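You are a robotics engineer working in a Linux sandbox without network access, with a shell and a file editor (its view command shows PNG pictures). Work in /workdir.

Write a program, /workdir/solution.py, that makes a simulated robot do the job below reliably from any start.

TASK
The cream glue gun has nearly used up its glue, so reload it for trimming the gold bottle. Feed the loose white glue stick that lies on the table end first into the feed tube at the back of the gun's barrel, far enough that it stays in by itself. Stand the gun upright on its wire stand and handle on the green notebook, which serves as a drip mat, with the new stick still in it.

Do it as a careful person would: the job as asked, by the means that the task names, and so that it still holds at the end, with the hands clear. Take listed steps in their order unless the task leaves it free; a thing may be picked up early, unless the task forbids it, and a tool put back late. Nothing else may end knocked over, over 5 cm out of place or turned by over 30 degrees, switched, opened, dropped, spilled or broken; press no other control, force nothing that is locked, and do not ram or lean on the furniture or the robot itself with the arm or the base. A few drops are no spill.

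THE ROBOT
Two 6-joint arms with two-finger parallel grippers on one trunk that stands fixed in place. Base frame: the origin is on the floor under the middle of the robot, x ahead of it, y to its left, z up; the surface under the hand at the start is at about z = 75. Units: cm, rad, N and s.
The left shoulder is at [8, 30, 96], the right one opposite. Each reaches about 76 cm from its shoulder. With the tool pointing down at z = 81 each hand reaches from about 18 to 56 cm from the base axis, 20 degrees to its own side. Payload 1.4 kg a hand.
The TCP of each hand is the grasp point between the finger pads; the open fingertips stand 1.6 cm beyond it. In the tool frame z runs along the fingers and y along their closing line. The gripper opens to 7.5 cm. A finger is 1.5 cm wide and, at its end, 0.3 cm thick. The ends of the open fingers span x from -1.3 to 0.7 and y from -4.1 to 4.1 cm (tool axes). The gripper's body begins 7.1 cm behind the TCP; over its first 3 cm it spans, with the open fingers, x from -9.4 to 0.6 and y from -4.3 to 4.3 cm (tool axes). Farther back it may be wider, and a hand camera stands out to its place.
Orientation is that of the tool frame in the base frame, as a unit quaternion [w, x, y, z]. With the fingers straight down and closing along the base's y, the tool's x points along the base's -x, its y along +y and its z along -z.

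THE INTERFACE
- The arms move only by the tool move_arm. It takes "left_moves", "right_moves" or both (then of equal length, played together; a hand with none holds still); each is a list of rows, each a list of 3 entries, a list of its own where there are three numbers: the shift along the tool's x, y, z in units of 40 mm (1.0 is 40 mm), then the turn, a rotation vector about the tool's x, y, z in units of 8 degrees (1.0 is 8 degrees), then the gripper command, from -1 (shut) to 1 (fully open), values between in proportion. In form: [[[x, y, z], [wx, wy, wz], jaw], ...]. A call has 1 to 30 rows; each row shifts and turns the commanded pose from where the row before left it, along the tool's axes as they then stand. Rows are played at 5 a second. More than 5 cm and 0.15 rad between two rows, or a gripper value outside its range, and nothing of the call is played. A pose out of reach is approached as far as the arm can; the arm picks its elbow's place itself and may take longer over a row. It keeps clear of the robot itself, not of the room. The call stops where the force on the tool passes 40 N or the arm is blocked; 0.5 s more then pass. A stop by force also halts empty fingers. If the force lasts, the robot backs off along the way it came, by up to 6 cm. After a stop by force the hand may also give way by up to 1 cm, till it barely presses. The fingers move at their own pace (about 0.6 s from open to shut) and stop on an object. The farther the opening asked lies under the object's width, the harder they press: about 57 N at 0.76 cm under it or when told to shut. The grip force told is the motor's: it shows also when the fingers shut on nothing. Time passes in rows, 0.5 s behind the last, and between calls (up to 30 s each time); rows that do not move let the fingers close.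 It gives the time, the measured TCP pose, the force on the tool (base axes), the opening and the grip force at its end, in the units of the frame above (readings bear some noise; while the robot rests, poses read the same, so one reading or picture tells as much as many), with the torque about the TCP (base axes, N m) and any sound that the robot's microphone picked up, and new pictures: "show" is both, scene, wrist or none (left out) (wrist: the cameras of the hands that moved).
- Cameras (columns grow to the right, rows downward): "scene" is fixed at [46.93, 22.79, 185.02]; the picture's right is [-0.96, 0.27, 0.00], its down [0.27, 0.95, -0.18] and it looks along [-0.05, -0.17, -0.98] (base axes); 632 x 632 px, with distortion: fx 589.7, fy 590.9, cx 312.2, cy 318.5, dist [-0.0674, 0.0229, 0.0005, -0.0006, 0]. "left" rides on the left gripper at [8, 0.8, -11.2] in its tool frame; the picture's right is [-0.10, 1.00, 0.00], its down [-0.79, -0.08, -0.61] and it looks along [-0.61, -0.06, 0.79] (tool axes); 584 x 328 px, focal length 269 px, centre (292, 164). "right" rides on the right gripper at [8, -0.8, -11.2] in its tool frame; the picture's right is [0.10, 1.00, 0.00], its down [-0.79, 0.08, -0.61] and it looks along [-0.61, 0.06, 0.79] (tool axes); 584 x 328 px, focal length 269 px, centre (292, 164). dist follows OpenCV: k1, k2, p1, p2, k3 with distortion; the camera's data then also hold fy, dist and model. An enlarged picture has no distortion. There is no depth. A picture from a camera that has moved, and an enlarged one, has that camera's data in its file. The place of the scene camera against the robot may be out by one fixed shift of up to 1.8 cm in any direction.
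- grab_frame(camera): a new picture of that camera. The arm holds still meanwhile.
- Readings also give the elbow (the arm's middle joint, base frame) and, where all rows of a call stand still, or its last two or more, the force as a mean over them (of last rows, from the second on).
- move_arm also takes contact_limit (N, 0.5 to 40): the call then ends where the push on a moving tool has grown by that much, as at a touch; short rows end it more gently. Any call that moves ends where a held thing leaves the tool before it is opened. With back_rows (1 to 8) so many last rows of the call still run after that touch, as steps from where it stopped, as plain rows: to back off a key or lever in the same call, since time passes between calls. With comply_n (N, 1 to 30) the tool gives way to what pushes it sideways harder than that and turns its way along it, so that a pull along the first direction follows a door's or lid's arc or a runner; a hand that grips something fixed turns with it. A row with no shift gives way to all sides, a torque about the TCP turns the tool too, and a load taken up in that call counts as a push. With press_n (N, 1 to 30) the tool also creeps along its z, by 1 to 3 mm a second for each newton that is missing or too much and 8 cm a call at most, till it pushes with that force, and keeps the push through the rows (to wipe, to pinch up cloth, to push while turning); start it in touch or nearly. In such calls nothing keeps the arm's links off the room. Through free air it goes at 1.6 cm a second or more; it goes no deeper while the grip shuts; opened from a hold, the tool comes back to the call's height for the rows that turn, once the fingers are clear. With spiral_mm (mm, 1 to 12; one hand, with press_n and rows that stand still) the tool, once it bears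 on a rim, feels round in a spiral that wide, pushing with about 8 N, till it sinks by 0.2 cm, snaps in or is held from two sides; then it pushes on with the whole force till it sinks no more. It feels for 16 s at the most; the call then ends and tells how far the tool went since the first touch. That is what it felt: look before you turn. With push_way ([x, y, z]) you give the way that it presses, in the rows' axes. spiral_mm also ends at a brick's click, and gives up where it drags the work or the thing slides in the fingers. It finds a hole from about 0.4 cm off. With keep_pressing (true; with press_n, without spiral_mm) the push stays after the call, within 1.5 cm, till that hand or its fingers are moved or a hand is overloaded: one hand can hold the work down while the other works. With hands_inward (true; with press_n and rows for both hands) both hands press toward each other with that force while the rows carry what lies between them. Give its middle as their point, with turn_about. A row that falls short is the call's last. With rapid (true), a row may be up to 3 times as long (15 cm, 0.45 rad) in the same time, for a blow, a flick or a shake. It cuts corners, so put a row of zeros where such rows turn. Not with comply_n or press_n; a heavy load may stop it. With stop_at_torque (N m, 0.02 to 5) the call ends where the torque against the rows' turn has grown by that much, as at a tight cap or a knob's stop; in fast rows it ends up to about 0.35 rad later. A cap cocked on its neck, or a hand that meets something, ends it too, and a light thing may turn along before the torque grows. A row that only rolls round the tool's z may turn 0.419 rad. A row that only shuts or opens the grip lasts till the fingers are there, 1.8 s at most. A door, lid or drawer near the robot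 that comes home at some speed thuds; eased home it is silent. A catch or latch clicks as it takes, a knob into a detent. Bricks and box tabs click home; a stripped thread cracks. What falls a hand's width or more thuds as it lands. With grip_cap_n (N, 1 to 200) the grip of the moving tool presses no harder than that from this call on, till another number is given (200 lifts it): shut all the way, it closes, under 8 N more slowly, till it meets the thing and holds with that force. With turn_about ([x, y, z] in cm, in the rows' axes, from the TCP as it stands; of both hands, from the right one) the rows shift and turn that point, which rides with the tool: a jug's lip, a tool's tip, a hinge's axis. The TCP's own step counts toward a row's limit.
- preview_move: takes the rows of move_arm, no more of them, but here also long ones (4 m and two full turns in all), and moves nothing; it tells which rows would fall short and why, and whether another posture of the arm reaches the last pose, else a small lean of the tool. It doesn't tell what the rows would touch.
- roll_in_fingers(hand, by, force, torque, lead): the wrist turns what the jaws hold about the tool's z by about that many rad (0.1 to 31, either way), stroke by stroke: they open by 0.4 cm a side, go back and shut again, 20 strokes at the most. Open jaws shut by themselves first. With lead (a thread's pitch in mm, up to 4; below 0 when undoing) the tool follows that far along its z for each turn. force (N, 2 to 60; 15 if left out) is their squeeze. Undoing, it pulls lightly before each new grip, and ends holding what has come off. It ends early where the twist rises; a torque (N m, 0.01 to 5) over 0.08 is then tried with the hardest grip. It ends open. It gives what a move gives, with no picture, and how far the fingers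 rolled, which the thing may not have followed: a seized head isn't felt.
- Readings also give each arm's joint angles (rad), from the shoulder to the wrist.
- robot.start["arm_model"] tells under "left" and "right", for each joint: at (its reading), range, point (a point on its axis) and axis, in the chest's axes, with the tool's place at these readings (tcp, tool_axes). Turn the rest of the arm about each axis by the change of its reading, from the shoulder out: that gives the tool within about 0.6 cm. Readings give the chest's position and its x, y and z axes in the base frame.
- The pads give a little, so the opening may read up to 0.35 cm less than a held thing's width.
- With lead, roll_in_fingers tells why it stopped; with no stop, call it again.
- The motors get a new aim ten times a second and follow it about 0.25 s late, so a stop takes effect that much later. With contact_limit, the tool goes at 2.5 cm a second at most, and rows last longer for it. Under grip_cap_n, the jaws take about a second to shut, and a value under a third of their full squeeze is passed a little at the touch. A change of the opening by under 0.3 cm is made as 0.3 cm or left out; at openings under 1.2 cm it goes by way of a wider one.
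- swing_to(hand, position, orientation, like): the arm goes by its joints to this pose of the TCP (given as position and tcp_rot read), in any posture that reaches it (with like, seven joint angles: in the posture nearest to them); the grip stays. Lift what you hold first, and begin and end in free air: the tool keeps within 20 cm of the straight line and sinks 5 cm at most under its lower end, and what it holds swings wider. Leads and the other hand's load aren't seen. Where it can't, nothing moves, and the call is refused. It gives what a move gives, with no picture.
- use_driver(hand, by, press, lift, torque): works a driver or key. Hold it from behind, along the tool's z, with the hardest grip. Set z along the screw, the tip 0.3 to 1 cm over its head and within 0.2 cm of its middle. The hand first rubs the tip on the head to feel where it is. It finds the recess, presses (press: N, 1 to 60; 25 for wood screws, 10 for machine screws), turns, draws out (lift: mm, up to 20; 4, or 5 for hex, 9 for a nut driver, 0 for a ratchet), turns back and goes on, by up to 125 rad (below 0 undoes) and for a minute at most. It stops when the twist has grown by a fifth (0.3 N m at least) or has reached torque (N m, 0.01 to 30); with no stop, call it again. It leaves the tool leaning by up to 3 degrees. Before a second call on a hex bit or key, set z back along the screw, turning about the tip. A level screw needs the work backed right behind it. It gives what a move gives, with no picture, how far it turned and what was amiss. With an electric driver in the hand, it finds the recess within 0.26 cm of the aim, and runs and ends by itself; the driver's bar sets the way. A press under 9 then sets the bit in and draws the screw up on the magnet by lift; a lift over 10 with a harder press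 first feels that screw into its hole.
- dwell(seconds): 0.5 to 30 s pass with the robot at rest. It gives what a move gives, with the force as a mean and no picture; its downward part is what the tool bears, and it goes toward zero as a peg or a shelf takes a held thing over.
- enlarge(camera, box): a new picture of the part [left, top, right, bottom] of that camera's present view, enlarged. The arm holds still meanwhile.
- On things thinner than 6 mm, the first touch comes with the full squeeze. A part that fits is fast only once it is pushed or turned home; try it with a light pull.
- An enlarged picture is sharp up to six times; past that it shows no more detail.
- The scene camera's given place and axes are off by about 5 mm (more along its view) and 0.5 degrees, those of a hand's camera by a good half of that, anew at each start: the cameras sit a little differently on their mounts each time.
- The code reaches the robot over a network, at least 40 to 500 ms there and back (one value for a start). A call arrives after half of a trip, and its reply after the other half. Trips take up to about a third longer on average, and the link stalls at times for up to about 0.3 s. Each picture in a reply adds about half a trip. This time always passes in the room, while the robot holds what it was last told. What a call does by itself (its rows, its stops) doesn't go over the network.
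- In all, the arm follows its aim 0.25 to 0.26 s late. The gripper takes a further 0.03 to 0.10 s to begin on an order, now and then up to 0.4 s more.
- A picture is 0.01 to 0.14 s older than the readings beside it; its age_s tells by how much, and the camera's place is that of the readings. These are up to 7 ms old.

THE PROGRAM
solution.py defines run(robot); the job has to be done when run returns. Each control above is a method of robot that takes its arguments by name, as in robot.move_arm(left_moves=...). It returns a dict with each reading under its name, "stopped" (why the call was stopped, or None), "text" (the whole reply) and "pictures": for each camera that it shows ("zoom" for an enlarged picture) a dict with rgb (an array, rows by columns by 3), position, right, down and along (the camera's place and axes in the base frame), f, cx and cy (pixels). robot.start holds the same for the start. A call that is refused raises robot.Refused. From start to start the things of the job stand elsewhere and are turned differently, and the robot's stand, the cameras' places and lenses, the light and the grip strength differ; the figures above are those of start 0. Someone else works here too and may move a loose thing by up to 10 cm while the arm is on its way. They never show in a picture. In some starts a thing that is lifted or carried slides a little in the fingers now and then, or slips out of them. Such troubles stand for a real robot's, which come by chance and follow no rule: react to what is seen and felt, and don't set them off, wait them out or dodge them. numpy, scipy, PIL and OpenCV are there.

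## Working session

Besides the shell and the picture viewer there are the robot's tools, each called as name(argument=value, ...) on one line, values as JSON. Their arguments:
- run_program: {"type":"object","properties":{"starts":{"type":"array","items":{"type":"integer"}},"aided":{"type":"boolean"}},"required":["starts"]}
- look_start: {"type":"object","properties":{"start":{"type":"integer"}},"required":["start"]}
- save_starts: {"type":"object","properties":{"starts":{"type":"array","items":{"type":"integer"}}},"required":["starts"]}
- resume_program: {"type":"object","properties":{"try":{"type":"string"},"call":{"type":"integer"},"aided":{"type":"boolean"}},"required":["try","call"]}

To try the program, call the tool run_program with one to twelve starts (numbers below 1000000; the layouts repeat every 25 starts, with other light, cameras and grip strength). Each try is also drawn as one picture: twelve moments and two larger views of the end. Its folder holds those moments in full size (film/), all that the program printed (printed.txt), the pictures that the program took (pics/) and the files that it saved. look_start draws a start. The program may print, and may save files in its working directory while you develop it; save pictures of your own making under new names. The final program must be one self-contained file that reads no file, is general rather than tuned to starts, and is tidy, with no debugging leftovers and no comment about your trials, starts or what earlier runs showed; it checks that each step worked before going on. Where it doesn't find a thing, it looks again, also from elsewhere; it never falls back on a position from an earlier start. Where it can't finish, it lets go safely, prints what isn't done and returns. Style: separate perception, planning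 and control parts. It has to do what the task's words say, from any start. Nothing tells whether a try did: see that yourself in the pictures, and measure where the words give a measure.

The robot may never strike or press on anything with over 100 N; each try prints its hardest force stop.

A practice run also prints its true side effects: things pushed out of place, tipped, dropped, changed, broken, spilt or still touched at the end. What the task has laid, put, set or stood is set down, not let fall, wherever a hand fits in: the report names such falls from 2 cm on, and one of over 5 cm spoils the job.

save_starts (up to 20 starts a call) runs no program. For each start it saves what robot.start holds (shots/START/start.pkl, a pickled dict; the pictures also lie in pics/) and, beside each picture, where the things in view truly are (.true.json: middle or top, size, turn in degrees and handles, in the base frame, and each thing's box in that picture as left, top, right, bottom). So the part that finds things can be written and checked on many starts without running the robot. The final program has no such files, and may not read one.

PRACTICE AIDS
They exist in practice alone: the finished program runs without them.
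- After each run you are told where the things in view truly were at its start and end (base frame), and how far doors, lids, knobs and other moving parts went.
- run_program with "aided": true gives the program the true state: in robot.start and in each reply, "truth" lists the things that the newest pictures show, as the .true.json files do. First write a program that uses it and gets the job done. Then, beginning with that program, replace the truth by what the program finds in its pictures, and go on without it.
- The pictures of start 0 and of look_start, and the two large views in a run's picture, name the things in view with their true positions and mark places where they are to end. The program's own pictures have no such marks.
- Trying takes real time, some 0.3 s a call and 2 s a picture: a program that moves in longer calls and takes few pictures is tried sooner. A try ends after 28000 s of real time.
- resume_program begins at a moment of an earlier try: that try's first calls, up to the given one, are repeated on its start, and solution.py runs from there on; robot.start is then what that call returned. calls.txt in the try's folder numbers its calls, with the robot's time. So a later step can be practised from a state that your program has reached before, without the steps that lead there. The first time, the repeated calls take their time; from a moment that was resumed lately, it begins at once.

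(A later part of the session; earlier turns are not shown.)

```bash
cd /workdir && python3 dev/final.py && cp solution.py bak/solution_057.py && sed -n 1,520p solution.py
```

```text
undefined set()
1956 lines
"""Reload the glue gun and stand it on the notebook.

The left hand holds the standing gun, while the right one picks up the loose stick and feeds it
in under the eyes of two cameras. The left hand then lifts the gun and stands it on the notebook.
Units are cm, rad and N. Parts: geometry, shapes, perception, planning, control, the job.
"""
import re
from contextlib import suppress
from copy import copy
from dataclasses import dataclass
from itertools import product

import cv2
import numpy as np
from scipy import ndimage
from scipy.spatial import ConvexHull
from scipy.spatial.transform import Rotation

TABLE_Z = 75.0
DEG = np.pi / 180
EX, EY, EZ = np.eye(3)


class Trouble(Exception):
    """A step of the job did not work."""


# ======================================================================================
# Geometry
# ======================================================================================

def unit(v):
    v = np.asarray(v, float)
    return v / np.linalg.norm(v, axis=-1, keepdims=True)


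def turn(vector):
    """The rotation matrix of a rotation vector."""
    return cv2.Rodrigues(np.asarray(vector, float))[0]


def turn_vector(matrix):
    return Rotation.from_matrix(matrix).as_rotvec()


def turn_between(a, b):
    """The smallest rotation vector that takes direction a to direction b."""
    axis = np.cross(a, b)
    size = np.linalg.norm(axis)
    return axis / size * np.arctan2(size, a @ b) if size > 1e-9 else np.zeros(3)


def axes_from(z, x):
    """Right-handed axes with this z, and with x as near to the given one as can be."""
    z = unit(z)
    x = unit(x - z * (z @ x))
    return np.column_stack([x, np.cross(z, x), z])


def wrapped(angle, period=2 * np.pi):
    return (angle + period / 2) % period - period / 2


class Pose:
    """A place p and axes R (as columns)."""

    def __init__(self, p, R=np.eye(3)):
        self.p = np.array(p, float)
        self.R = np.array(R, float)

    @classmethod
    def level(cls, x, y, z, yaw):
        return cls([x, y, z], turn(EZ * yaw))

    def __call__(self, points):
        return np.asarray(points, float) @ self.R.T + self.p

    def __matmul__(self, other):
        return Pose(self(other.p), self.R @ other.R)

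    def inverse(self):
        return Pose(-self.R.T @ self.p, self.R.T)

    def shifted(self, shift):
        return Pose(self.p + shift, self.R)

    def turned(self, vector, about=None):
        about = self.p if about is None else about
        rotation = turn(vector)
        return Pose(about + rotation @ (self.p - about), rotation @ self.R)

    def toward(self, other, share):
        return Pose(self.p + share * (other.p - self.p),
                    turn(share * turn_vector(other.R @ self.R.T)) @ self.R)

    def distance(self, other):
        return np.linalg.norm(self.p - other.p)

    def angle(self, other):
        return np.linalg.norm(turn_vector(other.R @ self.R.T))

    @property
    def yaw(self):
        """How far the y axis is turned about the vertical."""
        return np.arctan2(-self.R[0, 1], self.R[1, 1])

    @property
    def tilt(self):
        return np.arccos(np.clip(self.R[2, 2], -1, 1))


# ======================================================================================
# Shapes of the things of the job
# ======================================================================================

class Part:
    """A convex piece of a thing, all of one colour. One without a colour only hides others."""

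    def __init__(self, colour, points):
        hull = ConvexHull(np.vstack(points))
        self.colour = colour
        self.points = hull.points[hull.vertices]
        self.faces = np.unique(hull.equations.round(4), axis=0)

    def hides(self, eye, points, grown=0.0):
        """For each point, whether this part lies on the way from the eye to it."""
        normals, offsets = self.faces[:, :3], self.faces[:, 3] - grown
        height = normals @ eye + offsets
        slope = (points - eye) @ normals.T
        crossing = -height / np.where(np.abs(slope) < 1e-9, 1e-9, slope)
        enters = np.where(slope < -1e-9, crossing, 0.0).max(axis=1)
        leaves = np.where(slope >= -1e-9, crossing, 1.0).min(axis=1)
        return enters < np.minimum(leaves, 1.0)

    def clearance(self, points):
        """A lower bound on the distance of the nearest of these points."""
        return (points @ self.faces[:, :3].T + self.faces[:, 3]).max(axis=1).min()


def ring(centre, axis, radius, count=32):
    angles = np.arange(count) * 2 * np.pi / count
    return centre + radius * (np.outer(np.cos(angles), EX)
                              + np.outer(np.sin(angles), np.cross(EX, unit(axis))))


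def rib(top_y, top_z, low_y, low_z, half_width, squareness):
    """A rounded cross-section of the gun's housing between two points of its profile."""
    angles = np.arange(24) * np.pi / 12
    across, up = (np.sign(v) * np.abs(v) ** squareness for v in (np.cos(angles), np.sin(angles)))
    top, low = np.array([0, top_y, top_z]), np.array([0, low_y, low_z])
    return (top + low) / 2 + np.outer(across, EX * half_width) + np.outer(up, (top - low) / 2)


# The gun's own axes, as it stands: y toward the nozzle, z up, the origin under the tube's mouth.
TUBE = Pose([0.0, 0.0, 11.96], turn(-31 * DEG * EX))      # at the mouth, with y down the bore
MOUTH, BORE = TUBE.p, TUBE.R[:, 1]
BORE_DEPTH = 4.0
NOZZLE = MOUTH + 16.6 * BORE
GUN_HOLD = np.array([0.0, 4.6, 9.0])      # on the barrel, clear of trigger, switch and stand
GUN_ENDS = np.array([[0.0, -9.6, 0.8], MOUTH, NOZZLE])
FEET = np.array([[-2.7, 8.75, 0], [2.7, 8.75, 0], [-1.0, -5.6, 0], [1.0, -5.6, 0]])
COLLAR = Part("black", [ring(MOUTH, BORE, 1.01), ring(MOUTH + 0.48 * BORE, turn(0.17 * EX) @ BORE, 1.05)])
BARREL = Part("cream", [rib(*section, 0.51) for section in (
    (0.85, 12.5, 0.05, 10.85, 1.07), (2.05, 13.06, 0.45, 9.65, 1.67), (4.8, 11.25, 2.8, 7.95, 1.8),
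    (8.0, 9.9, 5.7, 6.2, 1.62), (11.25, 7.9, 8.75, 3.95, 1.5), (12.5, 6.2, 10.4, 2.85, 1.42),
    (12.9, 5.35, 11.8, 3.55, 1.08))])
HANDLE = Part("cream", [rib(*section, 0.42) for section in (
    (-7.95, 2.5, -5.65, 0.15, 1.14), (-7.8, 2.97, -5.15, 0.17, 1.48), (-4.27, 6.6, -2.0, 3.3, 1.53),
    (1.35, 10.9, 3.25, 7.8, 1.5))])
NOZZLE_SLEEVE = Part("black", [ring(MOUTH + 14.65 * BORE, BORE, 0.9), ring(MOUTH + 16.1 * BORE, BORE, 0.45)])
CORD_SLEEVE = Part("black", [ring([0, -7.5, 1.15], [0, 1, 0.2], 0.5), ring([0, -9.6, 0.75], [0, 1, 0.2], 0.36)])
TRIGGER = Part("black", [(x, y, z) for x in (-0.6, 0.6)
                         for y, z in ((-1.2, 3.9), (0, 2.8), (1.5, 2.2), (2.7, 2.15), (3.2, 6.6), (1.5, 6.2))])
STAND_BAR = Part("black", [(x, y, z) for x in (-2.5, 2.5) for y in (8.65, 8.85) for z in (0.02, 0.22)])
GUN = [COLLAR, BARREL, HANDLE, NOZZLE_SLEEVE, CORD_SLEEVE, TRIGGER, STAND_BAR]

# How the gun can rest on level ground, with its middle over the origin.
STANDING = Pose([0, -2.4, 0])
FALLEN = [Pose([6 * side, -2.4, 2.2], turn(0.02 * EX) @ turn(-93 * DEG * side * EY)) for side in (1, -1)]


def stands(gun):
    return gun.tilt < 45 * DEG


def underside(gun):
    """The height of the gun's lowest point."""
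    return min(gun(part.points)[:, 2].min() for part in GUN)


def at_rest(gun, ground):
    """The gun as it would settle on ground of this height."""
    posture = max([STANDING, *FALLEN], key=lambda pose: pose.R[2] @ gun.R[2])
    return Pose.level(*(gun @ posture.inverse()).p[:2], ground, gun.yaw) @ posture


# The stick's own axes: y along it, toward the end that goes in first.
STICK_HALF, STICK_RADIUS = 5.0, 0.55
STICK_TIP = EY * STICK_HALF
STICK = [Part("white", [ring(end * STICK_TIP, EY, STICK_RADIUS) for end in (-1, 1)])]

# The held stick in three stretches. The first is hidden neither by the hand nor by the tube's mouth.
HELD_STICK = [Part("white", [ring(y * EY, EY, STICK_RADIUS) for y in stretch])
              for stretch in ((2.6, 4.5), (4.5, STICK_HALF), (-STICK_HALF, 2.6))]

# The gun as it shows whether or not a stick stands out of its tube.
ANY_GUN = GUN + [Part(None, [ring(MOUTH - out * BORE, BORE, STICK_RADIUS) for out in (0, 6.5)])]

# The notebook's own axes: y along it, the origin in the middle of its cover.
BOOK_HALF = np.array([7.3, 10.5])
BOOK_HEIGHT = 1.3
BOOK = [Part("green", np.array(list(product((-1, 1), (-1, 1), (-1, 0)))) * [*BOOK_HALF, BOOK_HEIGHT])]


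def gripper_points(opening):
    """Points on the fingers and the body of a gripper, in the tool's axes."""
    half = opening / 2
    edges = [np.linspace([tip, side * (half + 0.4), 1.6], [root, side * (half + 2.2), -7.0], 7)
             for side in (-1, 1) for tip, root in ((0.7, 0.0), (-1.3, -7.5))]
    body = [(x, y, z) for x in np.linspace(-9.4, 0.6, 6) for y in np.linspace(-4.5, 4.5, 5) for z in (-7.1, -10, -13)]
    return np.vstack([*edges, body])


CAMERA_POINTS = np.array([(x, y, z) for x in (3, 6, 10) for y in (-2.5, 0, 2.5) for z in (-13, -10)])
WRIST_POINTS = np.array([(x, y, -21) for x in (-10, 0) for y in (-3.5, 3.5)])


@dataclass
class GunGrip:
    """A way to hold the gun, in the gun's axes."""

    tool: Pose
    width: float            # of what the fingers shut on
    opening: float          # of the fingers as they come and go
    way_in: np.ndarray      # points to where the hand comes from
    way_out: np.ndarray     # takes the open fingers off the gun
    most_swing: float       # how far askew the hand may come; the gun turns by that as it is gripped

    @property
    def hand(self):
        return Part(None, [self.tool(gripper_points(self.width)), self.tool(WRIST_POINTS)])


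# From over the nozzle of the standing gun, with a finger on either side of the barrel.
TOP_GRIP = GunGrip(Pose(GUN_HOLD, axes_from([0, -np.sin(65 * DEG), -np.cos(65 * DEG)], EY)), 3.45, 7.5,
                   np.array([0, 1, 0.25]), np.array([0, 2.7, 9.3]), 30 * DEG)

# The bare stretches of barrel and handle, with y toward their free ends, and how thick they are.
BARE_BARREL = TUBE @ Pose([0, 9.6, 0.2]), 4.8
BARE_HANDLE = Pose([0, -4.5, 3.5], turn(-135 * DEG * EX)), 3.9


def side_grip(gun, stretch, lean, roll):
    """Across a stretch of the fallen gun from above, leaning toward its free end and rolled round it."""
    (middle, width), side = stretch, np.sign(gun.R[2, 0])
    tool = middle @ Pose(0.6 * side * EX, turn(-side * roll * EY) @ turn(side * lean * EZ) @ axes_from(-side * EX, EY))
    return GunGrip(tool, width, width + 2, -tool.R[:, 2], -7 * tool.R[:, 2], 8 * DEG)


# ======================================================================================
# Perception: pictures, colours, and fitting a shape's outline
# ======================================================================================

class Picture:
    """A camera picture with the place and lens that took it."""

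    def __init__(self, data):
        self.rgb = np.asarray(data["rgb"])
        axes = np.column_stack([data["right"], data["down"], data["along"]])
        self.pose = Pose(data["position"], Rotation.from_matrix(axes).as_matrix())
        self.focal = np.array([data["f"], data.get("fy") or data["f"]], float)
        self.centre = np.array([data["cx"], data["cy"]], float) - 0.5
        self.dist = np.array(data["dist"], float) if data.get("dist") is not None else None
        self.size = np.array(self.rgb.shape[1::-1])

    def moved(self, motion):
        """The same picture, as if taken from a place moved by this much."""
        twin = copy(self)
        twin.pose = motion @ self.pose
        return twin

    def project(self, points):
        local = (np.asarray(points, float) - self.pose.p) @ self.pose.R
        depth = np.maximum(local[..., 2], 0.5)
        x, y = local[..., 0] / depth, local[..., 1] / depth
        if self.dist is not None:
            k1, k2, p1, p2, k3 = self.dist
            r2 = np.minimum(x * x + y * y, 2.0)
            gain = 1 + r2 * (k1 + r2 * (k2 + r2 * k3))
            x, y = (x * gain + 2 * p1 * x * y + p2 * (r2 + 2 * x * x),
                    y * gain + p1 * (r2 + 2 * y * y) + 2 * p2 * x * y)
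        return np.stack([x, y], axis=-1) * self.focal + self.centre

    def scale(self, points):
        """Pixels to the cm at these points."""
        return self.focal[0] / np.maximum((points - self.pose.p) @ self.pose.R[:, 2], 0.5)

    def shows(self, pixels, border=2):
        return ((pixels >= border) & (pixels <= self.size - 1 - border)).all(axis=-1)


def sample(image, pixels, outside=None):
    """The image's values at these pixels; beyond its border the nearest ones, or `outside`."""
    flat = np.asarray(pixels, np.float32).reshape(-1, 2)
    count, width = len(flat), 1024
    grid = np.zeros((count // width + 1, width, 2), np.float32)
    grid.reshape(-1, 2)[:count] = np.clip(flat, -9, 9999)
    mode = cv2.BORDER_REPLICATE if outside is None else cv2.BORDER_CONSTANT
    values = cv2.remap(image, grid, None, cv2.INTER_LINEAR, borderMode=mode, borderValue=outside or 0)
    return values.reshape(-1, *image.shape[2:])[:count].reshape(*pixels.shape[:-1], *image.shape[2:])


def ramp(value, low, high):
    return np.clip((value - low) / (high - low), 0, 1)


def tones(rgb):
    """Log brightness, green against red, and blue against red."""
    logs = np.log(np.asarray(rgb, np.float32) + 12)
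    return np.stack([logs.mean(axis=-1), logs[..., 1] - logs[..., 0], logs[..., 2] - logs[..., 0]], axis=-1)


def greenness(tone):
    """Near 1 for the cover's green, also where warm light or a sheen makes it pale."""
    green, blue = tone[..., 1], tone[..., 2]
    return ramp(np.min([green + 0.05, green - 0.5 * blue, green - blue], axis=0), 0.07, 0.14)


def outline(parts, pose, picture, spacing):
    """Points on the visible outline of each part: own place, outward normal in the picture, part."""
    eye = pose.inverse()(picture.pose.p)
    places, normals, owners = [], [], []
    for index, part in enumerate(parts):
        world = pose(part.points)
        if part.colour is None or ((world - picture.pose.p) @ picture.pose.R[:, 2]).min() < 1.0:
            continue
        pixels = picture.project(world)
        first = cv2.convexHull(pixels.astype(np.float32), returnPoints=False)[:, 0]
        second = np.roll(first, -1)
        sides = pixels[second] - pixels[first]
        lengths = np.linalg.norm(sides, axis=1) / picture.scale(world[first]) + 1e-9
        ends = np.cumsum(lengths)
        step = spacing * (0.5 if part.colour in ("black", "white") else 1.0)
        marks = np.arange(step / 2, ends[-1], step)
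        side = np.searchsorted(ends, marks)
        share = (1 - (ends[side] - marks) / lengths[side])[:, None]
        place = part.points[first[side]] * (1 - share) + part.points[second[side]] * share
        normal = unit(sides[side][:, ::-1] * [1, -1])
        normal *= np.sign(np.sum(normal * (pixels[first[side]] - pixels.mean(axis=0)), axis=1))[:, None]
        keep = picture.shows(picture.project(pose(place)))
        for other in parts:
            if other is not part and keep.any():
                alike = other.colour == part.colour
                probe = place[keep] + unit(place[keep] - eye) * (30.0 if alike else -0.4)
                keep[keep] = ~other.hides(eye, probe, 0.1 if alike else 0.0)
        places.append(place[keep])
        normals.append(normal[keep])
        owners.append(np.full(keep.sum(), index))
    if not places:
        return np.zeros((0, 3)), np.zeros((0, 2)), np.zeros(0, int)
    return np.vstack(places), np.vstack(normals), np.concatenate(owners)


def edge_likeness(colours, far_in, inner, outer, far_out):
    """How much four tones in a row look like the rim of a part of this colour."""
    near, far = outer - inner, far_out - far_in
    rise, fall = np.minimum(near, far), -np.maximum(near, far)
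    black_rim = ramp(rise[..., 0], 0.05, 0.6) * ramp(inner[..., 0], np.log(125), np.log(85))
    on_wood = ramp(fall[..., 1], 0.02, 0.2)
    on_green = greenness(outer) * (1 - greenness(inner))
    on_cream = 0.9 * ramp(fall[..., 2], 0.01, 0.08) * (colours == "white")
    on_lighter = 0.9 * ramp(rise[..., 0], 0.02, 0.2) * ramp(rise[..., 1], 0.3, 0.2)
    on_darker = 0.6 * ramp(fall[..., 0], 0.05, 0.5)
    pale_rim = np.max([on_wood, on_green, on_cream, on_lighter, on_darker], axis=0)
    pale_rim = pale_rim * ramp(inner[..., 0], np.log(55), np.log(80)) * (1 - greenness(far_in))
    green_rim = greenness(inner) * (1 - greenness(outer))
    return np.select([colours == "black", colours == "green"], [black_rim, green_rim], pale_rim)


class Outline:
    """A shape's expected outline in one picture."""

    def __init__(self, parts, pose, picture, spacing):
        self.picture = picture
        self.places, self.normals, self.owners = outline(parts, pose, picture, spacing)
        self.pixels = picture.project(pose(self.places))
        self.scale = picture.scale(pose(self.places))
        self.colours = np.array([part.colour for part in parts])[self.owners, None]
        self.across = (self.normals * self.scale[:, None])[:, None]

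    def edges_met(self, pose, shifts, step):
        """For each point and each of these shifts (`step` cm apart): how much it looks like an edge there."""
        scale = np.median(self.scale)
        image = tones(cv2.GaussianBlur(self.picture.rgb.astype(np.float32), (0, 0), max(0.7, 0.5 * step * scale)))
        spots = self.picture.project(pose(self.places)[:, None] + shifts)
        gap = max(step, 1.5 / scale) * self.across
        likeness = edge_likeness(self.colours, *(sample(image, spots + k * gap) for k in (-1.5, -1, 1, 1.5)))
        return likeness * self.picture.shows(spots)


def steps_along(directions, reaches, step):
    """A grid of shifts along these directions, each as far as its reach to either side."""
    marks = [np.arange(-round(reach / step), round(reach / step) + 1) * step for reach in reaches]
    return np.stack(np.meshgrid(*marks), axis=-1).reshape(-1, len(marks)) @ np.array(directions)


def slide_outline(parts, pose, picture, shifts, step):
    """The pose shifted by that one of `shifts` (`step` cm apart) at which the outline meets most edges."""
    rim = Outline(parts, pose, picture, max(2 * step, 0.3))
    if len(rim.places) < 8:
        return pose
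    far = np.sum(shifts ** 2, axis=1)
    score = rim.edges_met(pose, shifts, step).mean(axis=0) * (1 - 0.2 * far / far.max())
    return pose.shifted(shifts[score.argmax()])


class EdgeProbes(Outline):
    """Short lines across a shape's expected outline, with how much each spot looks like its edge."""

    STEPS = 20

    def __init__(self, parts, pose, picture, reach, spacing=0.3):
        super().__init__(parts, pose, picture, spacing)
        self.offsets = np.linspace(-reach, reach, 2 * self.STEPS + 1)
        self.strength = np.zeros((len(self.places), len(self.offsets)))
        if len(self.places):
            self._measure(reach / self.STEPS, spacing)

    def _measure(self, step, spacing):
        typical = np.median(self.scale)
        blur = max(0.7, 0.6 * step * typical)
        image = cv2.GaussianBlur(self.picture.rgb.astype(np.float32), (0, 0), blur)
        along = self.across[..., ::-1] * [1, -1]
        spots = self.pixels[:, None] + self.offsets[None, :, None] * self.across
        gap = 1.6 * np.hypot(blur, 0.8) / typical

        def colour_at(shift):
            return np.mean([sample(image, spots + shift * gap * self.across + k * spacing * along)
                            for k in (-0.15, 0.0, 0.15)], axis=0)

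        likeness = edge_likeness(self.colours, *(tones(colour_at(shift)) for shift in (-2.2, -1, 1, 2.2)))
        steepness = np.linalg.norm(colour_at(1 / 3) - colour_at(-1 / 3), axis=-1)
        span = 2 * int(1.5 * gap / step) + 1
        crest = (steepness / (ndimage.maximum_filter1d(steepness, max(span, 3), axis=1) + 1e-6)) ** 3
        self.strength = likeness * crest * self.picture.shows(spots)

    def expected(self, pose):
        """Where on each line the outline lies for this pose (cm, outward)."""
        moved = self.picture.project(pose(self.places)) - self.pixels
        return np.sum(moved * self.normals, axis=-1) / self.scale

    def pull(self, pose, window):
        """For each line: where the edge nearest to the outline lies, and how sure that is."""
        nearness = np.exp(-0.5 * ((self.offsets - self.expected(pose)[:, None]) / window) ** 2)
        weighted = self.strength * nearness
        best = self.offsets[weighted.argmax(axis=1)]
        step = self.offsets[1] - self.offsets[0]
        width = np.maximum(2.5 * step, 3.0 / self.scale)[:, None]
        mass = self.strength ** 2 * (np.abs(self.offsets - best[:, None]) <= width) + 1e-12
        return (mass * self.offsets).sum(axis=1) / mass.sum(axis=1), weighted.max(axis=1)


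@dataclass
class Fit:
    pose: Pose
    support: list       # for each picture: how well each outline point lies on an edge
    owners: list        # for each picture: the part that each outline point belongs to

    def quality(self, picture=0, part=None):
        chosen = self.support[picture] if part is None else self.support[picture][self.owners[picture] == part]
        return float(chosen.sum() / max(len(chosen), 8))

    def evidence(self):
        """Grows with the length of outline that is borne out, so a pose gains nothing by being hidden."""
        return float(np.sum(self.support[0] - 0.25))


def fit_outline(parts, pose, pictures, freedom, reaches, about=(0, 0, 0), prior=None):
    """Move a shape until its outline lies on the edges in the pictures.

    `freedom` tells how far it may be from `prior` (from its first pose if there is none): shifts
    along its own axes, then turns round them about the point `about`. `reaches` are the widths
    of the search, round by round.
    """
    about = np.asarray(about, float)
    prior = prior or pose
    stiffness = np.diag(1 / np.maximum(freedom, 1e-5) ** 2)

    def nudged(base, twist):
        return base @ Pose(twist[:3]).turned(twist[3:], about + twist[:3])

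    for reach in reaches:
        probes = [EdgeProbes(parts, pose, picture, reach) for picture in pictures]
        for window in np.array([0.6, 0.45, 0.35, 0.25, 0.25]) * reach:
            away = prior.inverse() @ pose
            matrix = stiffness.copy()
            vector = -stiffness @ np.concatenate([away(about) - about, turn_vector(away.R)])
            for probe in probes:
                if not len(probe.places):
                    continue
                now = probe.expected(pose)
                slopes = np.column_stack([(probe.expected(nudged(pose, 1e-4 * e)) - now) / 1e-4
                                          for e in np.eye(6)])
                found, sure = probe.pull(pose, window)
                weights = (sure / (0.03 + window)) ** 2
                matrix += slopes.T @ (slopes * weights[:, None])
                vector += slopes.T @ (weights * (found - now))
            pose = nudged(pose, np.linalg.solve(matrix, vector))
    support = [probe.pull(pose, 0.3 * reaches[-1])[1] if len(probe.places) else np.zeros(0) for probe in probes]
    return Fit(pose, support, [probe.owners for probe in probes])


# ======================================================================================
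# Perception: finding the things of the job
# ======================================================================================

WORK_AREA = np.array([[24.0, -60.0], [88.0, 62.0]])


class Colours:
```

```bash
cd /workdir && cat src/d1_find.py src/d2_feed.py
```

```text
# ======================================================================================
# Perception: finding the things of the job
# ======================================================================================

WORK_AREA = np.array([[24.0, -60.0], [88.0, 62.0]])


class Colours:
    """How much each pixel looks like the green cover, like wood, or like something brown, dark or pale."""

    def __init__(self, picture):
        tone = tones(cv2.GaussianBlur(picture.rgb.astype(np.float32), (0, 0), 0.7))
        brown = (tone[..., 1] < -0.2) & (tone[..., 2] < tone[..., 1] - 0.12)
        off = tone - np.median(tone[brown] if brown.mean() > 0.02 else tone.reshape(-1, 3), axis=0)
        self.green = greenness(tone)
        self.brown = ramp(off[..., 1], 0.25, 0.15) * brown
        self.wood = ramp(off[..., 1], 0.12, 0.06) * brown
        self.dark = ramp(off[..., 0], -0.1, -0.45)
        self.pale = (ramp(off[..., 1], 0.1, 0.25) * ramp(off[..., 2], 0.25, 0.45) * ramp(off[..., 0], -0.1, 0.15)
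                     * (1 - self.green))


def sweep(picture, marks, turns, cell, count):
    """The `count` best places and turns on the table for a pattern of marks.

    A mark is a colour map, points of the thing, and a weight for that colour being found there.
    """
    pad = int(np.ceil(max(np.abs(points).max() for _, points, _ in marks) * 1.5 / cell))
    xs, ys = (np.arange(low - pad * cell, high + pad * cell, cell) for low, high in WORK_AREA.T)
    ground = np.stack([*np.meshgrid(xs, ys, indexing="ij"), np.full((len(xs), len(ys)), TABLE_Z)], axis=-1)
    rows, columns = len(xs) - 2 * pad, len(ys) - 2 * pad
    scores = np.zeros((len(turns), rows, columns), np.float32)
    for image, points, weight in marks:
        levels = np.floor(points[:, 2])
        for level in np.unique(levels):
            layer = points[levels == level]
            plan = sample(image.astype(np.float32), picture.project(ground + EZ * layer[:, 2].mean()), outside=0)
            plan *= weight / len(points)
            for k, angle in enumerate(turns):
                for i, j in np.round(layer @ turn(EZ * angle).T[:, :2] / cell).astype(int) + pad:
                    scores[k] += plan[i:i + rows, j:j + columns]
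    found = []
    for _ in range(count):
        k, i, j = np.unravel_index(scores.argmax(), scores.shape)
        found.append(Pose.level(xs[i + pad], ys[j + pad], TABLE_Z, turns[k]))
        alike = np.abs(wrapped(np.arange(len(turns)) - k, len(turns))) < len(turns) / 4
        scores[alike, max(i - pad // 2, 0):i + pad // 2, max(j - pad // 2, 0):j + pad // 2] = -np.inf
    return found


def beside(distance, *lines):
    """Points so far to either side of these rows of points."""
    return np.vstack([line + side * distance * unit(np.cross(line[-1] - line[0], EZ))
                      for line in lines for side in (-1, 1)])


def gun_guesses(picture, posture):
    colours = Colours(picture)
    limbs = posture(MOUTH + np.outer(np.arange(2, 14, 1.5), BORE)), posture(np.linspace([0, -6, 2], [0, -2.5, 5.3], 4))
    black_bits = posture([part.points.mean(axis=0) for part in (COLLAR, NOZZLE_SLEEVE, CORD_SLEEVE)])
    marks = [(colours.pale, beside(0.8, *limbs), 1.3), (colours.pale, beside(3.3, *limbs), -1.0),
             (ndimage.maximum_filter(colours.dark, 5), black_bits, 0.6)]
    return [place @ posture for place in sweep(picture, marks, np.arange(0, 360, 5) * DEG, 0.4, 10)]


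def stick_guesses(picture):
    colours = Colours(picture)
    spine = np.outer(np.linspace(-4.4, 4.4, 9), EY) + EZ * STICK_RADIUS
    past_ends = np.outer([-6.6, -5.9, 5.9, 6.6], EY) + EZ * STICK_RADIUS
    marks = [(colours.pale, spine, 1.2), (colours.pale, beside(1.2, spine), -1.0), (colours.pale, past_ends, -0.6)]
    return [pose.shifted(EZ * STICK_RADIUS) for pose in sweep(picture, marks, np.arange(0, 180, 5) * DEG, 0.3, 4)]


def book_guesses(picture):
    colours = Colours(picture)
    grid = steps_along([EX, EY], [1, 1], 1 / 4)
    rim = grid[np.abs(grid).max(axis=1) > 0.99]
    cover, border = (grid * [*(BOOK_HALF - 0.6), 0], rim * [*(BOOK_HALF + 0.8), 0])
    marks = [(colours.green - 2 * colours.wood, cover + EZ * BOOK_HEIGHT, 1.0),
             (colours.green - 0.1 * colours.wood, border + EZ * BOOK_HEIGHT, -1.5)]
    return [pose.shifted(EZ * BOOK_HEIGHT) for pose in sweep(picture, marks, np.arange(0, 180, 4) * DEG, 0.5, 1)]


def gun_from_above(picture, expected, reach=1.5, swing=0.0, lean=0.0, parts=GUN):
    """The gun in a picture from above: up to `reach` cm aside, `swing` rad turned, `lean` rad tilted.

    It may look a little larger or smaller than expected, but is given at the expected height.
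    """
    freedom = np.sqrt(np.square([[2, 2, 1.5], [lean, lean, 0.2]]) @ expected.R ** 2).ravel()
    fits = []
    for twist in steps_along(turn(EZ * expected.yaw).T, [lean, lean, swing], 8 * DEG):
        pose = expected.turned(twist, expected(GUN_HOLD))
        pose = slide_outline(parts, pose, picture, steps_along([EX, EY], [reach, reach], 0.35), 0.35)
        fits.append(fit_outline(parts, pose, [picture], freedom, (1, 0.7, 0.5, 0.25), GUN_HOLD))
    fit = max(fits, key=Fit.evidence)
    sight = fit.pose(GUN_HOLD) - picture.pose.p
    fit.pose = fit.pose.shifted(sight / sight[2] * (expected(GUN_HOLD) - fit.pose(GUN_HOLD))[2])
    return fit


def gun_from_hand(picture, expected, reach, prior=None):
    """The gun in the picture of a hand's camera, whose axes may be some degrees off."""
    fits = []
    for shift in steps_along([picture.pose.R[:, 2]], [0.6 * reach], 1.5):
        across = steps_along(picture.pose.R.T[:2], [reach, reach], 0.25)
        pose = slide_outline(GUN, expected.shifted(shift), picture, across, 0.25)
        fits.append(fit_outline(GUN, pose, [picture], [2] * 3 + [0.06] * 3, (1, 0.7, 0.5, 0.25), GUN_HOLD,
                                prior or expected))
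    return max(fits, key=Fit.quality)


def lying_stick(picture, expected, reach=0.8, play=0.0):
    """The stick on the table, up to `reach` cm aside; `play` is how far the camera's height may be off."""
    shifts = steps_along([EX, EY], [reach, reach], 0.15)
    pose = slide_outline(STICK, expected, picture, shifts, 0.2)
    return fit_outline(STICK, pose, [picture], [1, 1, play, 0.04 * play, 0, 0.2], (0.9, 0.9, 0.6, 0.4, 0.25))


def slide_to_tip(stick, pictures):
    """The stick shifted along itself, to where these pictures show its two sides to end in a face."""
    shifts = steps_along([stick.R[:, 1]], [1.2], 0.04)
    score = np.zeros(len(shifts))
    for picture in pictures:
        rim = Outline(STICK, stick, picture, 0.2)
        behind = STICK_HALF - rim.places[:, 1]
        face, sides = behind < 1e-3, (behind >= 1e-3) & (behind < 1)
        if face.any():
            here, beyond = (rim.edges_met(stick, shifts + ahead * stick.R[:, 1], 0.08) for ahead in (0, 1.2))
            score += here[face].sum(axis=0) + 0.5 * (here - beyond)[sides].sum(axis=0)
    return stick.shifted(shifts[score.argmax()])


def cord_beside(picture, stick):
    """How much of the place where a finger comes down beside the stick is taken up by the black cord."""
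    colours = Colours(picture)
    black = (colours.dark * (1 - colours.brown)).astype(np.float32)
    places = np.array([steps_along([EX, EY], [0.5, 1.5], 0.1) + side * 1.3 * EX for side in (-1, 1)])
    return sample(black, picture.project(stick(places))).mean(axis=1).max()


def is_plain_rod(picture, stick):
    """Whether what lies there is pale and smooth all along, and no longer or wider than the stick."""
    spine = np.outer(np.linspace(-4.3, 4.3, 60), EY)
    pixels = picture.project(stick(np.array([spine + EX * x for x in (-0.3, 0, 0.3)])))
    roughness = np.median(np.abs(np.diff(tones(sample(picture.rgb, pixels))[..., 0], axis=1)))
    pale = Colours(picture).pale.astype(np.float32)
    beyond = sample(pale, picture.project(stick(np.outer([-6, 6], EY))))
    flanks = sample(pale, picture.project(stick(np.array([spine - 1.3 * EX, spine + 1.3 * EX])))).mean(axis=1)
    say('rod',roughness*100,sample(pale, pixels).mean(),beyond,flanks)
    return roughness < 0.035 and sample(pale, pixels).mean() > 0.6 and beyond.min() < 0.5 and flanks.max() < 0.55


class Strip:
    """A straightened piece of a picture, along a line on which a stick may stand out of the tube."""

    STEP = 0.05
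    LENGTHS = np.arange(1.0, 2 * STICK_HALF, STEP)
    ASIDES = np.arange(-20, 21) * STEP
    ROOT = LENGTHS < 5.2     # this much of a stick shows however well it is fed

    def __init__(self, picture, tone, tube, aside, slant):
        sight = unit(tube(-STICK_TIP) - picture.pose.p)
        across = unit(np.cross(tube.R[:, 1], sight))
        spine = tube(np.outer(-self.LENGTHS, EY)) + np.outer(aside + slant * self.LENGTHS, across)
        self.tone = sample(tone, picture.project(spine[:, None] + np.outer(self.ASIDES, across)))
        self.bulge = abs(sight @ tube.R[:, 1])      # of the end face's outline

    def _steepness(self, blur, order):
        return np.linalg.norm(ndimage.gaussian_filter(self.tone, (*blur, 0), (*order, 0)), axis=-1)

    def centring(self):
        """Is greatest where a straight edge runs along either side of the stick's place."""
        edges = np.linalg.norm(np.gradient(np.median(self.tone[self.ROOT], axis=0), axis=0), axis=-1)
        return np.prod([edges @ ramp(np.abs(self.ASIDES - side * STICK_RADIUS), 0.1, 0) for side in (-1, 1)])

    def band(self):
        """For each length: whether the middle keeps its hue, and whether it is bluer or lighter than both sides."""
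        hues = ndimage.gaussian_filter(self.tone, (1.5, 1.5, 0)) * [0.25, 1, 1]
        left, *inner, right = (hues[:, np.abs(self.ASIDES - x).argmin()] for x in (-0.8, -0.3, 0, 0.3, 0.8))
        light, green, blue = np.transpose([inner[0] - left, inner[2] - right])
        own = np.median(inner, axis=0)
        alike = ramp(np.linalg.norm(own - np.median(own[self.ROOT], axis=0), axis=1), 0.3, 0.15)
        return np.array([alike, ramp(np.maximum(blue - green, light - 0.075).min(axis=1), 0.015, 0.045)])

    def presence(self):
        return self.band().prod(axis=0)[self.ROOT].mean()

    def end(self):
        """The length at which the band and its two edges end in a face."""
        (alike, stands_out), sideways = self.band(), self._steepness((2.5, 0.8), (0, 1))
        edges = [sideways[:, np.abs(self.ASIDES - side * STICK_RADIUS) < 0.17].max(axis=1) for side in (-1, 1)]
        body = alike * (stands_out + ramp(np.minimum(*edges), 0.015, 0.04)) - 1
        lengthways = ramp(ndimage.maximum_filter1d(self._steepness((0.8, 1.2), (1, 0)), 3, axis=0), 0.01, 0.04)
        face = [np.interp(self.LENGTHS + self.bulge * np.sqrt(STICK_RADIUS ** 2 - x ** 2), self.LENGTHS, line)
                for x, line in zip(self.ASIDES, lengthways.T) if abs(x) < 0.42]
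        return self.LENGTHS[np.argmax(np.cumsum(body) * self.STEP + 2 * np.mean(face, axis=0))]


def depth_in_tube(picture, gun):
    """How deep the stick sits in the gun, going by how far it stands out; None if it is not there."""
    tube = gun @ TUBE
    tone = tones(cv2.GaussianBlur(picture.rgb.astype(np.float32), (0, 0), 0.03 * picture.scale(tube.p)))
    strips = [Strip(picture, tone, tube, aside, slant)
              for aside, slant in product(np.linspace(-0.15, 0.15, 7), np.linspace(-0.1, 0.1, 21))]
    say('stick_depth',max(strip.presence() for strip in strips),10.1-max(strips, key=Strip.centring).end(),tdepth())
    if max(strip.presence() for strip in strips) < 0.45:
        return None
    seeming_length = 2 * STICK_HALF + 0.1
    return seeming_length - max(strips, key=Strip.centring).end()


def barest(picture, spots, gun):
    """Ever wider choices of these spots; the first has those with the least round them but wood and the gun."""
    brown, eye = Colours(picture).brown.astype(np.float32), gun.inverse()(picture.pose.p)

    def clutter(spot):
        points = spot + steps_along([EX, EY], [13, 13], 1)
        own = np.any([part.hides(eye, gun.inverse()(points), 1.0) for part in ANY_GUN], axis=0)
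        return np.mean(~own & (sample(brown, picture.project(points)) < 0.5))

    shares = np.array([clutter(spot) for spot in spots])
    return [spots[shares < shares.min() + more] for more in (0.03, 0.07, 0.12, 0.2)]


def cover_evidence(picture, book):
    """The square cm that speak for the notebook's lying there, and those against: wood in it, green round it."""
    colours, step = Colours(picture), 0.4
    spots = steps_along([EX, EY], BOOK_HALF + 3, step)
    room = (BOOK_HALF - np.abs(spots[:, :2])).min(axis=1)
    green, wood = (sample(image.astype(np.float32), picture.project(book(spots)), outside=0) * step ** 2
                   for image in (colours.green, colours.wood))
    return green[room > 0].sum(), green[room < -0.8].sum() + wood[room > 0.8].sum()


def lying_book(picture, expected):
    """The notebook, if it is about there and enough of it shows."""
    fit = fit_outline(BOOK, expected, [picture], [0.5, 0.5, 0, 0, 0, 0.05], (1.2, 0.8, 0.5))
    in_favour, against = cover_evidence(picture, fit.pose)
    in_view = picture.shows(picture.project(fit.pose(BOOK[0].points))).mean() >= 0.5
    return fit.pose if in_view and fit.quality() > 0.2 and in_favour > max(100, 12 * against) else None


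class FeedGauge:
    """Measures the held stick against the feed tube, with the scene camera and the hand's camera.

    Each camera sees the tube's collar and the stick at once, so neither's true place need be known.
    """

    def __init__(self, cameras, hand, gun, held, view):
        self.cameras, self.hand = cameras, hand
        self.gun = gun                  # as the scene camera has it
        self.held = held                # the stick in the tool's axes
        self.view = view                # the hand's last picture that showed it well, in the tool's axes
        self.skew = Pose([0, 0, 0])     # takes the hand's readings to the scene camera's frame
        self.locked = False

    @property
    def tube(self):
        """The tube's mouth, in the frame of the hand's readings."""
        return self.skew.inverse() @ self.gun @ TUBE

    @property
    def way(self):
        return self.tube.R[:, 1]

    @property
    def tip(self):
        """The stick's tip now, in the tube's axes: aside, deep, up."""
        return (self.tube.inverse() @ self.hand.pose @ self.held)(STICK_TIP)

    def measure(self, with_stick=True):
        """Takes new pictures; tells whether they showed the collar and, if asked for, the stick.

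        The stick may vanish against white ground. As it rides with the hand's camera, an earlier
        picture of that camera then serves as well.
        """
        scene = self.cameras.close_up("scene", self.gun(MOUTH), 5)
        landmarks = self.tube([EY, -5 * EY, -13.5 * EZ])
        wrist = self.cameras.close_up(self.hand.side, landmarks, 2 if self.locked else 3)
        searches = (False, True) if self.locked else (True,)
        self.locked = any(self._fit_tube(scene, wrist, search) for search in searches)
        if self.locked and with_stick:
            views = wrist.moved(self.hand.pose.inverse()), self.view
            self.locked = any(self._fit_stick(scene, view, search) for view in views for search in searches)
        return self.locked

    def _fit_tube(self, scene, wrist, search):
        gun = gun_from_above(scene, self.gun, 3.0 if search else 1.2).pose
        collar = fit_outline([COLLAR], gun, [scene], [0.3, 0.3, 0, 0, 0, 0], (0.8, 0.4, 0.2))
        seen = gun_from_hand(wrist, self.skew.inverse() @ collar.pose, 3.5 if search else 1.0, collar.pose)
        near_collar = fit_outline([COLLAR], seen.pose, [wrist], [0.1] * 3 + [0] * 3, (0.2, 0.12))
        say('gauge',search,[round(q,2) for q in(seen.quality(),collar.quality(), near_collar.quality())])
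        if min(seen.quality(), collar.quality(), near_collar.quality()) < 0.3:
            return False
        self.gun, self.skew = collar.pose, collar.pose @ near_collar.pose.inverse()
        return True

    def _fit_stick(self, scene, view, search):
        tool = self.skew @ self.hand.pose
        stick, wrist = tool @ self.held, view.moved(tool)
        aside, deep, up = self.tip
        tip_shows = deep < -0.4 or np.hypot(aside, up) > 1.5
        if search:
            shifts = steps_along(stick.R.T, [0.6, 2.0 * tip_shows, 0.8], 0.12)
            stick = slide_outline(STICK, stick, wrist, shifts, 0.12)
            stick = fit_outline(STICK, stick, [wrist], [0.3, 0, 0.3, 0.07, 0, 0.03], (0.3, 0.2)).pose
        sight = unit(stick(STICK_TIP) - wrist.pose.p)
        stick = slide_outline(STICK, stick, scene, steps_along([sight], [1.2 if search else 0.3], 0.06), 0.06)
        freedom = np.array([0.3, 0, 0.3, 0.07, 0, 0.07])
        stick = fit_outline(STICK, stick, [scene, wrist], freedom, (0.25,), STICK_TIP).pose
        if tip_shows:
            stick, freedom[1] = slide_to_tip(stick, [scene, wrist]), 0.1
        fit = fit_outline(HELD_STICK, stick, [scene, wrist], freedom, (0.2, 0.15), STICK_TIP)
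        say('gauge stick',view is self.view,search,fit.quality(0,0), fit.quality(1,0))
        if fit.quality(0, part=0) < 0.3 or fit.quality(1, part=0) < 0.5:
            return False
        self.held, self.view = tool.inverse() @ fit.pose, view
        return True


class Eyes:
    """Finds the things of the job, and looks again where one does not show."""

    def __init__(self, cameras):
        self.cameras = cameras

    def _search(self, name, guesses, confirm):
        for camera in self.cameras.viewpoints():
            for guess in guesses(self.cameras.whole(camera)):
                pose = confirm(guess, camera)
                if pose is not None:
                    return pose
        raise Trouble(f"the {name} is nowhere to be seen")

    def find_gun(self):
        def ranked(picture):
            fits = [gun_from_above(picture, guess, 2.0, parts=ANY_GUN)
                    for posture in (STANDING, *FALLEN) for guess in gun_guesses(picture, posture)]
            return [fit.pose for fit in sorted(fits, key=Fit.evidence, reverse=True)[:2]]

        return self._search("glue gun", ranked, self.gun_at)

    def find_stick(self):
        return self._search("glue stick", stick_guesses, self.stick_at)

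    def find_book(self):
        return self._search("notebook", book_guesses, self.book_at)

    def find_free_spots(self, gun, near):
        """Choices of spots on the table for the gun, at most a hand's width from this place."""
        spots = np.array([*near(GUN_HOLD)[:2], TABLE_Z]) + steps_along([EX, EY], [10, 10], 5)
        return barest(self.cameras.whole("scene"), spots, gun)

    def gun_at(self, expected, camera="scene"):
        """The gun at rest, if it is about there."""
        picture = self.cameras.close_up(camera, expected(GUN_ENDS), 4)
        fit = gun_from_above(picture, expected, 2.0, 8 * DEG, 3.9 * DEG * stands(expected), ANY_GUN)
        say('gun_at',fit.quality(),fit.quality(part=0),fit.pose([0,2.33,6.4]),fit.pose.yaw/DEG,fit.pose.tilt/DEG,gt())
        return fit.pose if fit.quality() > 0.35 and fit.quality(part=GUN.index(COLLAR)) > 0.4 else None

    def stick_at(self, expected, camera="scene"):
        """The lying stick, if it is about there."""
        near = camera != "scene"
        picture = self.cameras.close_up(camera, expected([STICK_TIP, -STICK_TIP]), 3.5)
        fit = lying_stick(picture, expected, 3.0 if near else 1.0, 1.0 if near else 0.0)
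        say('stick_at',camera,fit.quality(),fit.pose.p,fit.pose.yaw/DEG)
        return fit.pose if fit.quality() > 0.55 and is_plain_rod(picture, fit.pose) else None

    def cord_lies_by(self, stick):
        picture = self.cameras.close_up("scene", stick([STICK_TIP, -STICK_TIP]), 3.5)
        say('cord',cord_beside(picture, stick))
        return cord_beside(picture, stick) > 0.1

    def book_at(self, expected, camera):
        """The notebook, if it is about there."""
        return lying_book(self.cameras.close_up(camera, expected(BOOK[0].points), 3), expected)

    def follow_book(self, book):
        """The notebook, last seen there. The arm may hide it, so it is sought anew only if it shows to have moved."""
        picture = self.cameras.close_up("scene", book(BOOK[0].points), 3)
        _, against = cover_evidence(picture, book)
        say('book_at',_,against,book.p,book.yaw/DEG,lying_book(picture, book) is not None)
        return lying_book(picture, book) or (book if against < 6 else self.find_book())

    def gun_ahead(self, side, expected, reach):
        """The gun as the hand that comes to take it sees it. The wider the search, the better it has to fit."""
        picture = self.cameras.close_up(side, expected([MOUTH + EZ, NOZZLE, *FEET]), 3)
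        fit = gun_from_hand(picture, expected, reach)
        say('gun_ahead',fit.quality(),fit.pose(GUN_HOLD)-expected(GUN_HOLD),turn_vector(fit.pose.R@expected.R.T)/DEG)
        return fit.pose if fit.quality() > 0.15 + 0.05 * reach else None

    def view_of_held_stick(self, hand, held):
        """The hand's picture of the stick in its fingers, in the tool's axes."""
        picture = self.cameras.close_up(hand.side, (hand.pose @ held)([[0, 0, 0], STICK_TIP]), 2.5)
        return picture.moved(hand.pose.inverse())

    def held_gun(self, expected, grip, least_evidence):
        """The gun in the hand, if enough of it shows. Its tilt shows well only while it is about upright."""
        picture = self.cameras.close_up("scene", expected(GUN_ENDS), 6)
        parts, lean = ANY_GUN + [grip.hand], 12.1 * DEG * stands(expected)
        fit = gun_from_above(picture, expected, 3.0, 0, 0.32 * lean, parts)
        if fit.quality() < 0.6:
            fit = max(fit, gun_from_above(picture, expected, 4.0, 8 * DEG, lean, parts), key=Fit.evidence)
        say('held_gun',fit.quality(),fit.pose([0,2.33,6.4]),fit.pose.yaw/DEG,fit.pose.tilt/DEG,fit.pose.R[2,:2]/DEG,gt(),'ev',fit.evidence())
        return fit.pose if fit.quality() > 0.33 and fit.evidence() > least_evidence else None

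    def stick_depth(self, gun):
        """How deep the stick sits in the gun, if it does."""
        picture = self.cameras.close_up("scene", (gun @ TUBE)([[0, 0, 0], -2 * STICK_TIP]), 3)
        return depth_in_tube(picture, fit_outline([COLLAR], gun, [picture], [0.3, 0.3, 0, 0, 0, 0], (0.4, 0.2)).pose)
```

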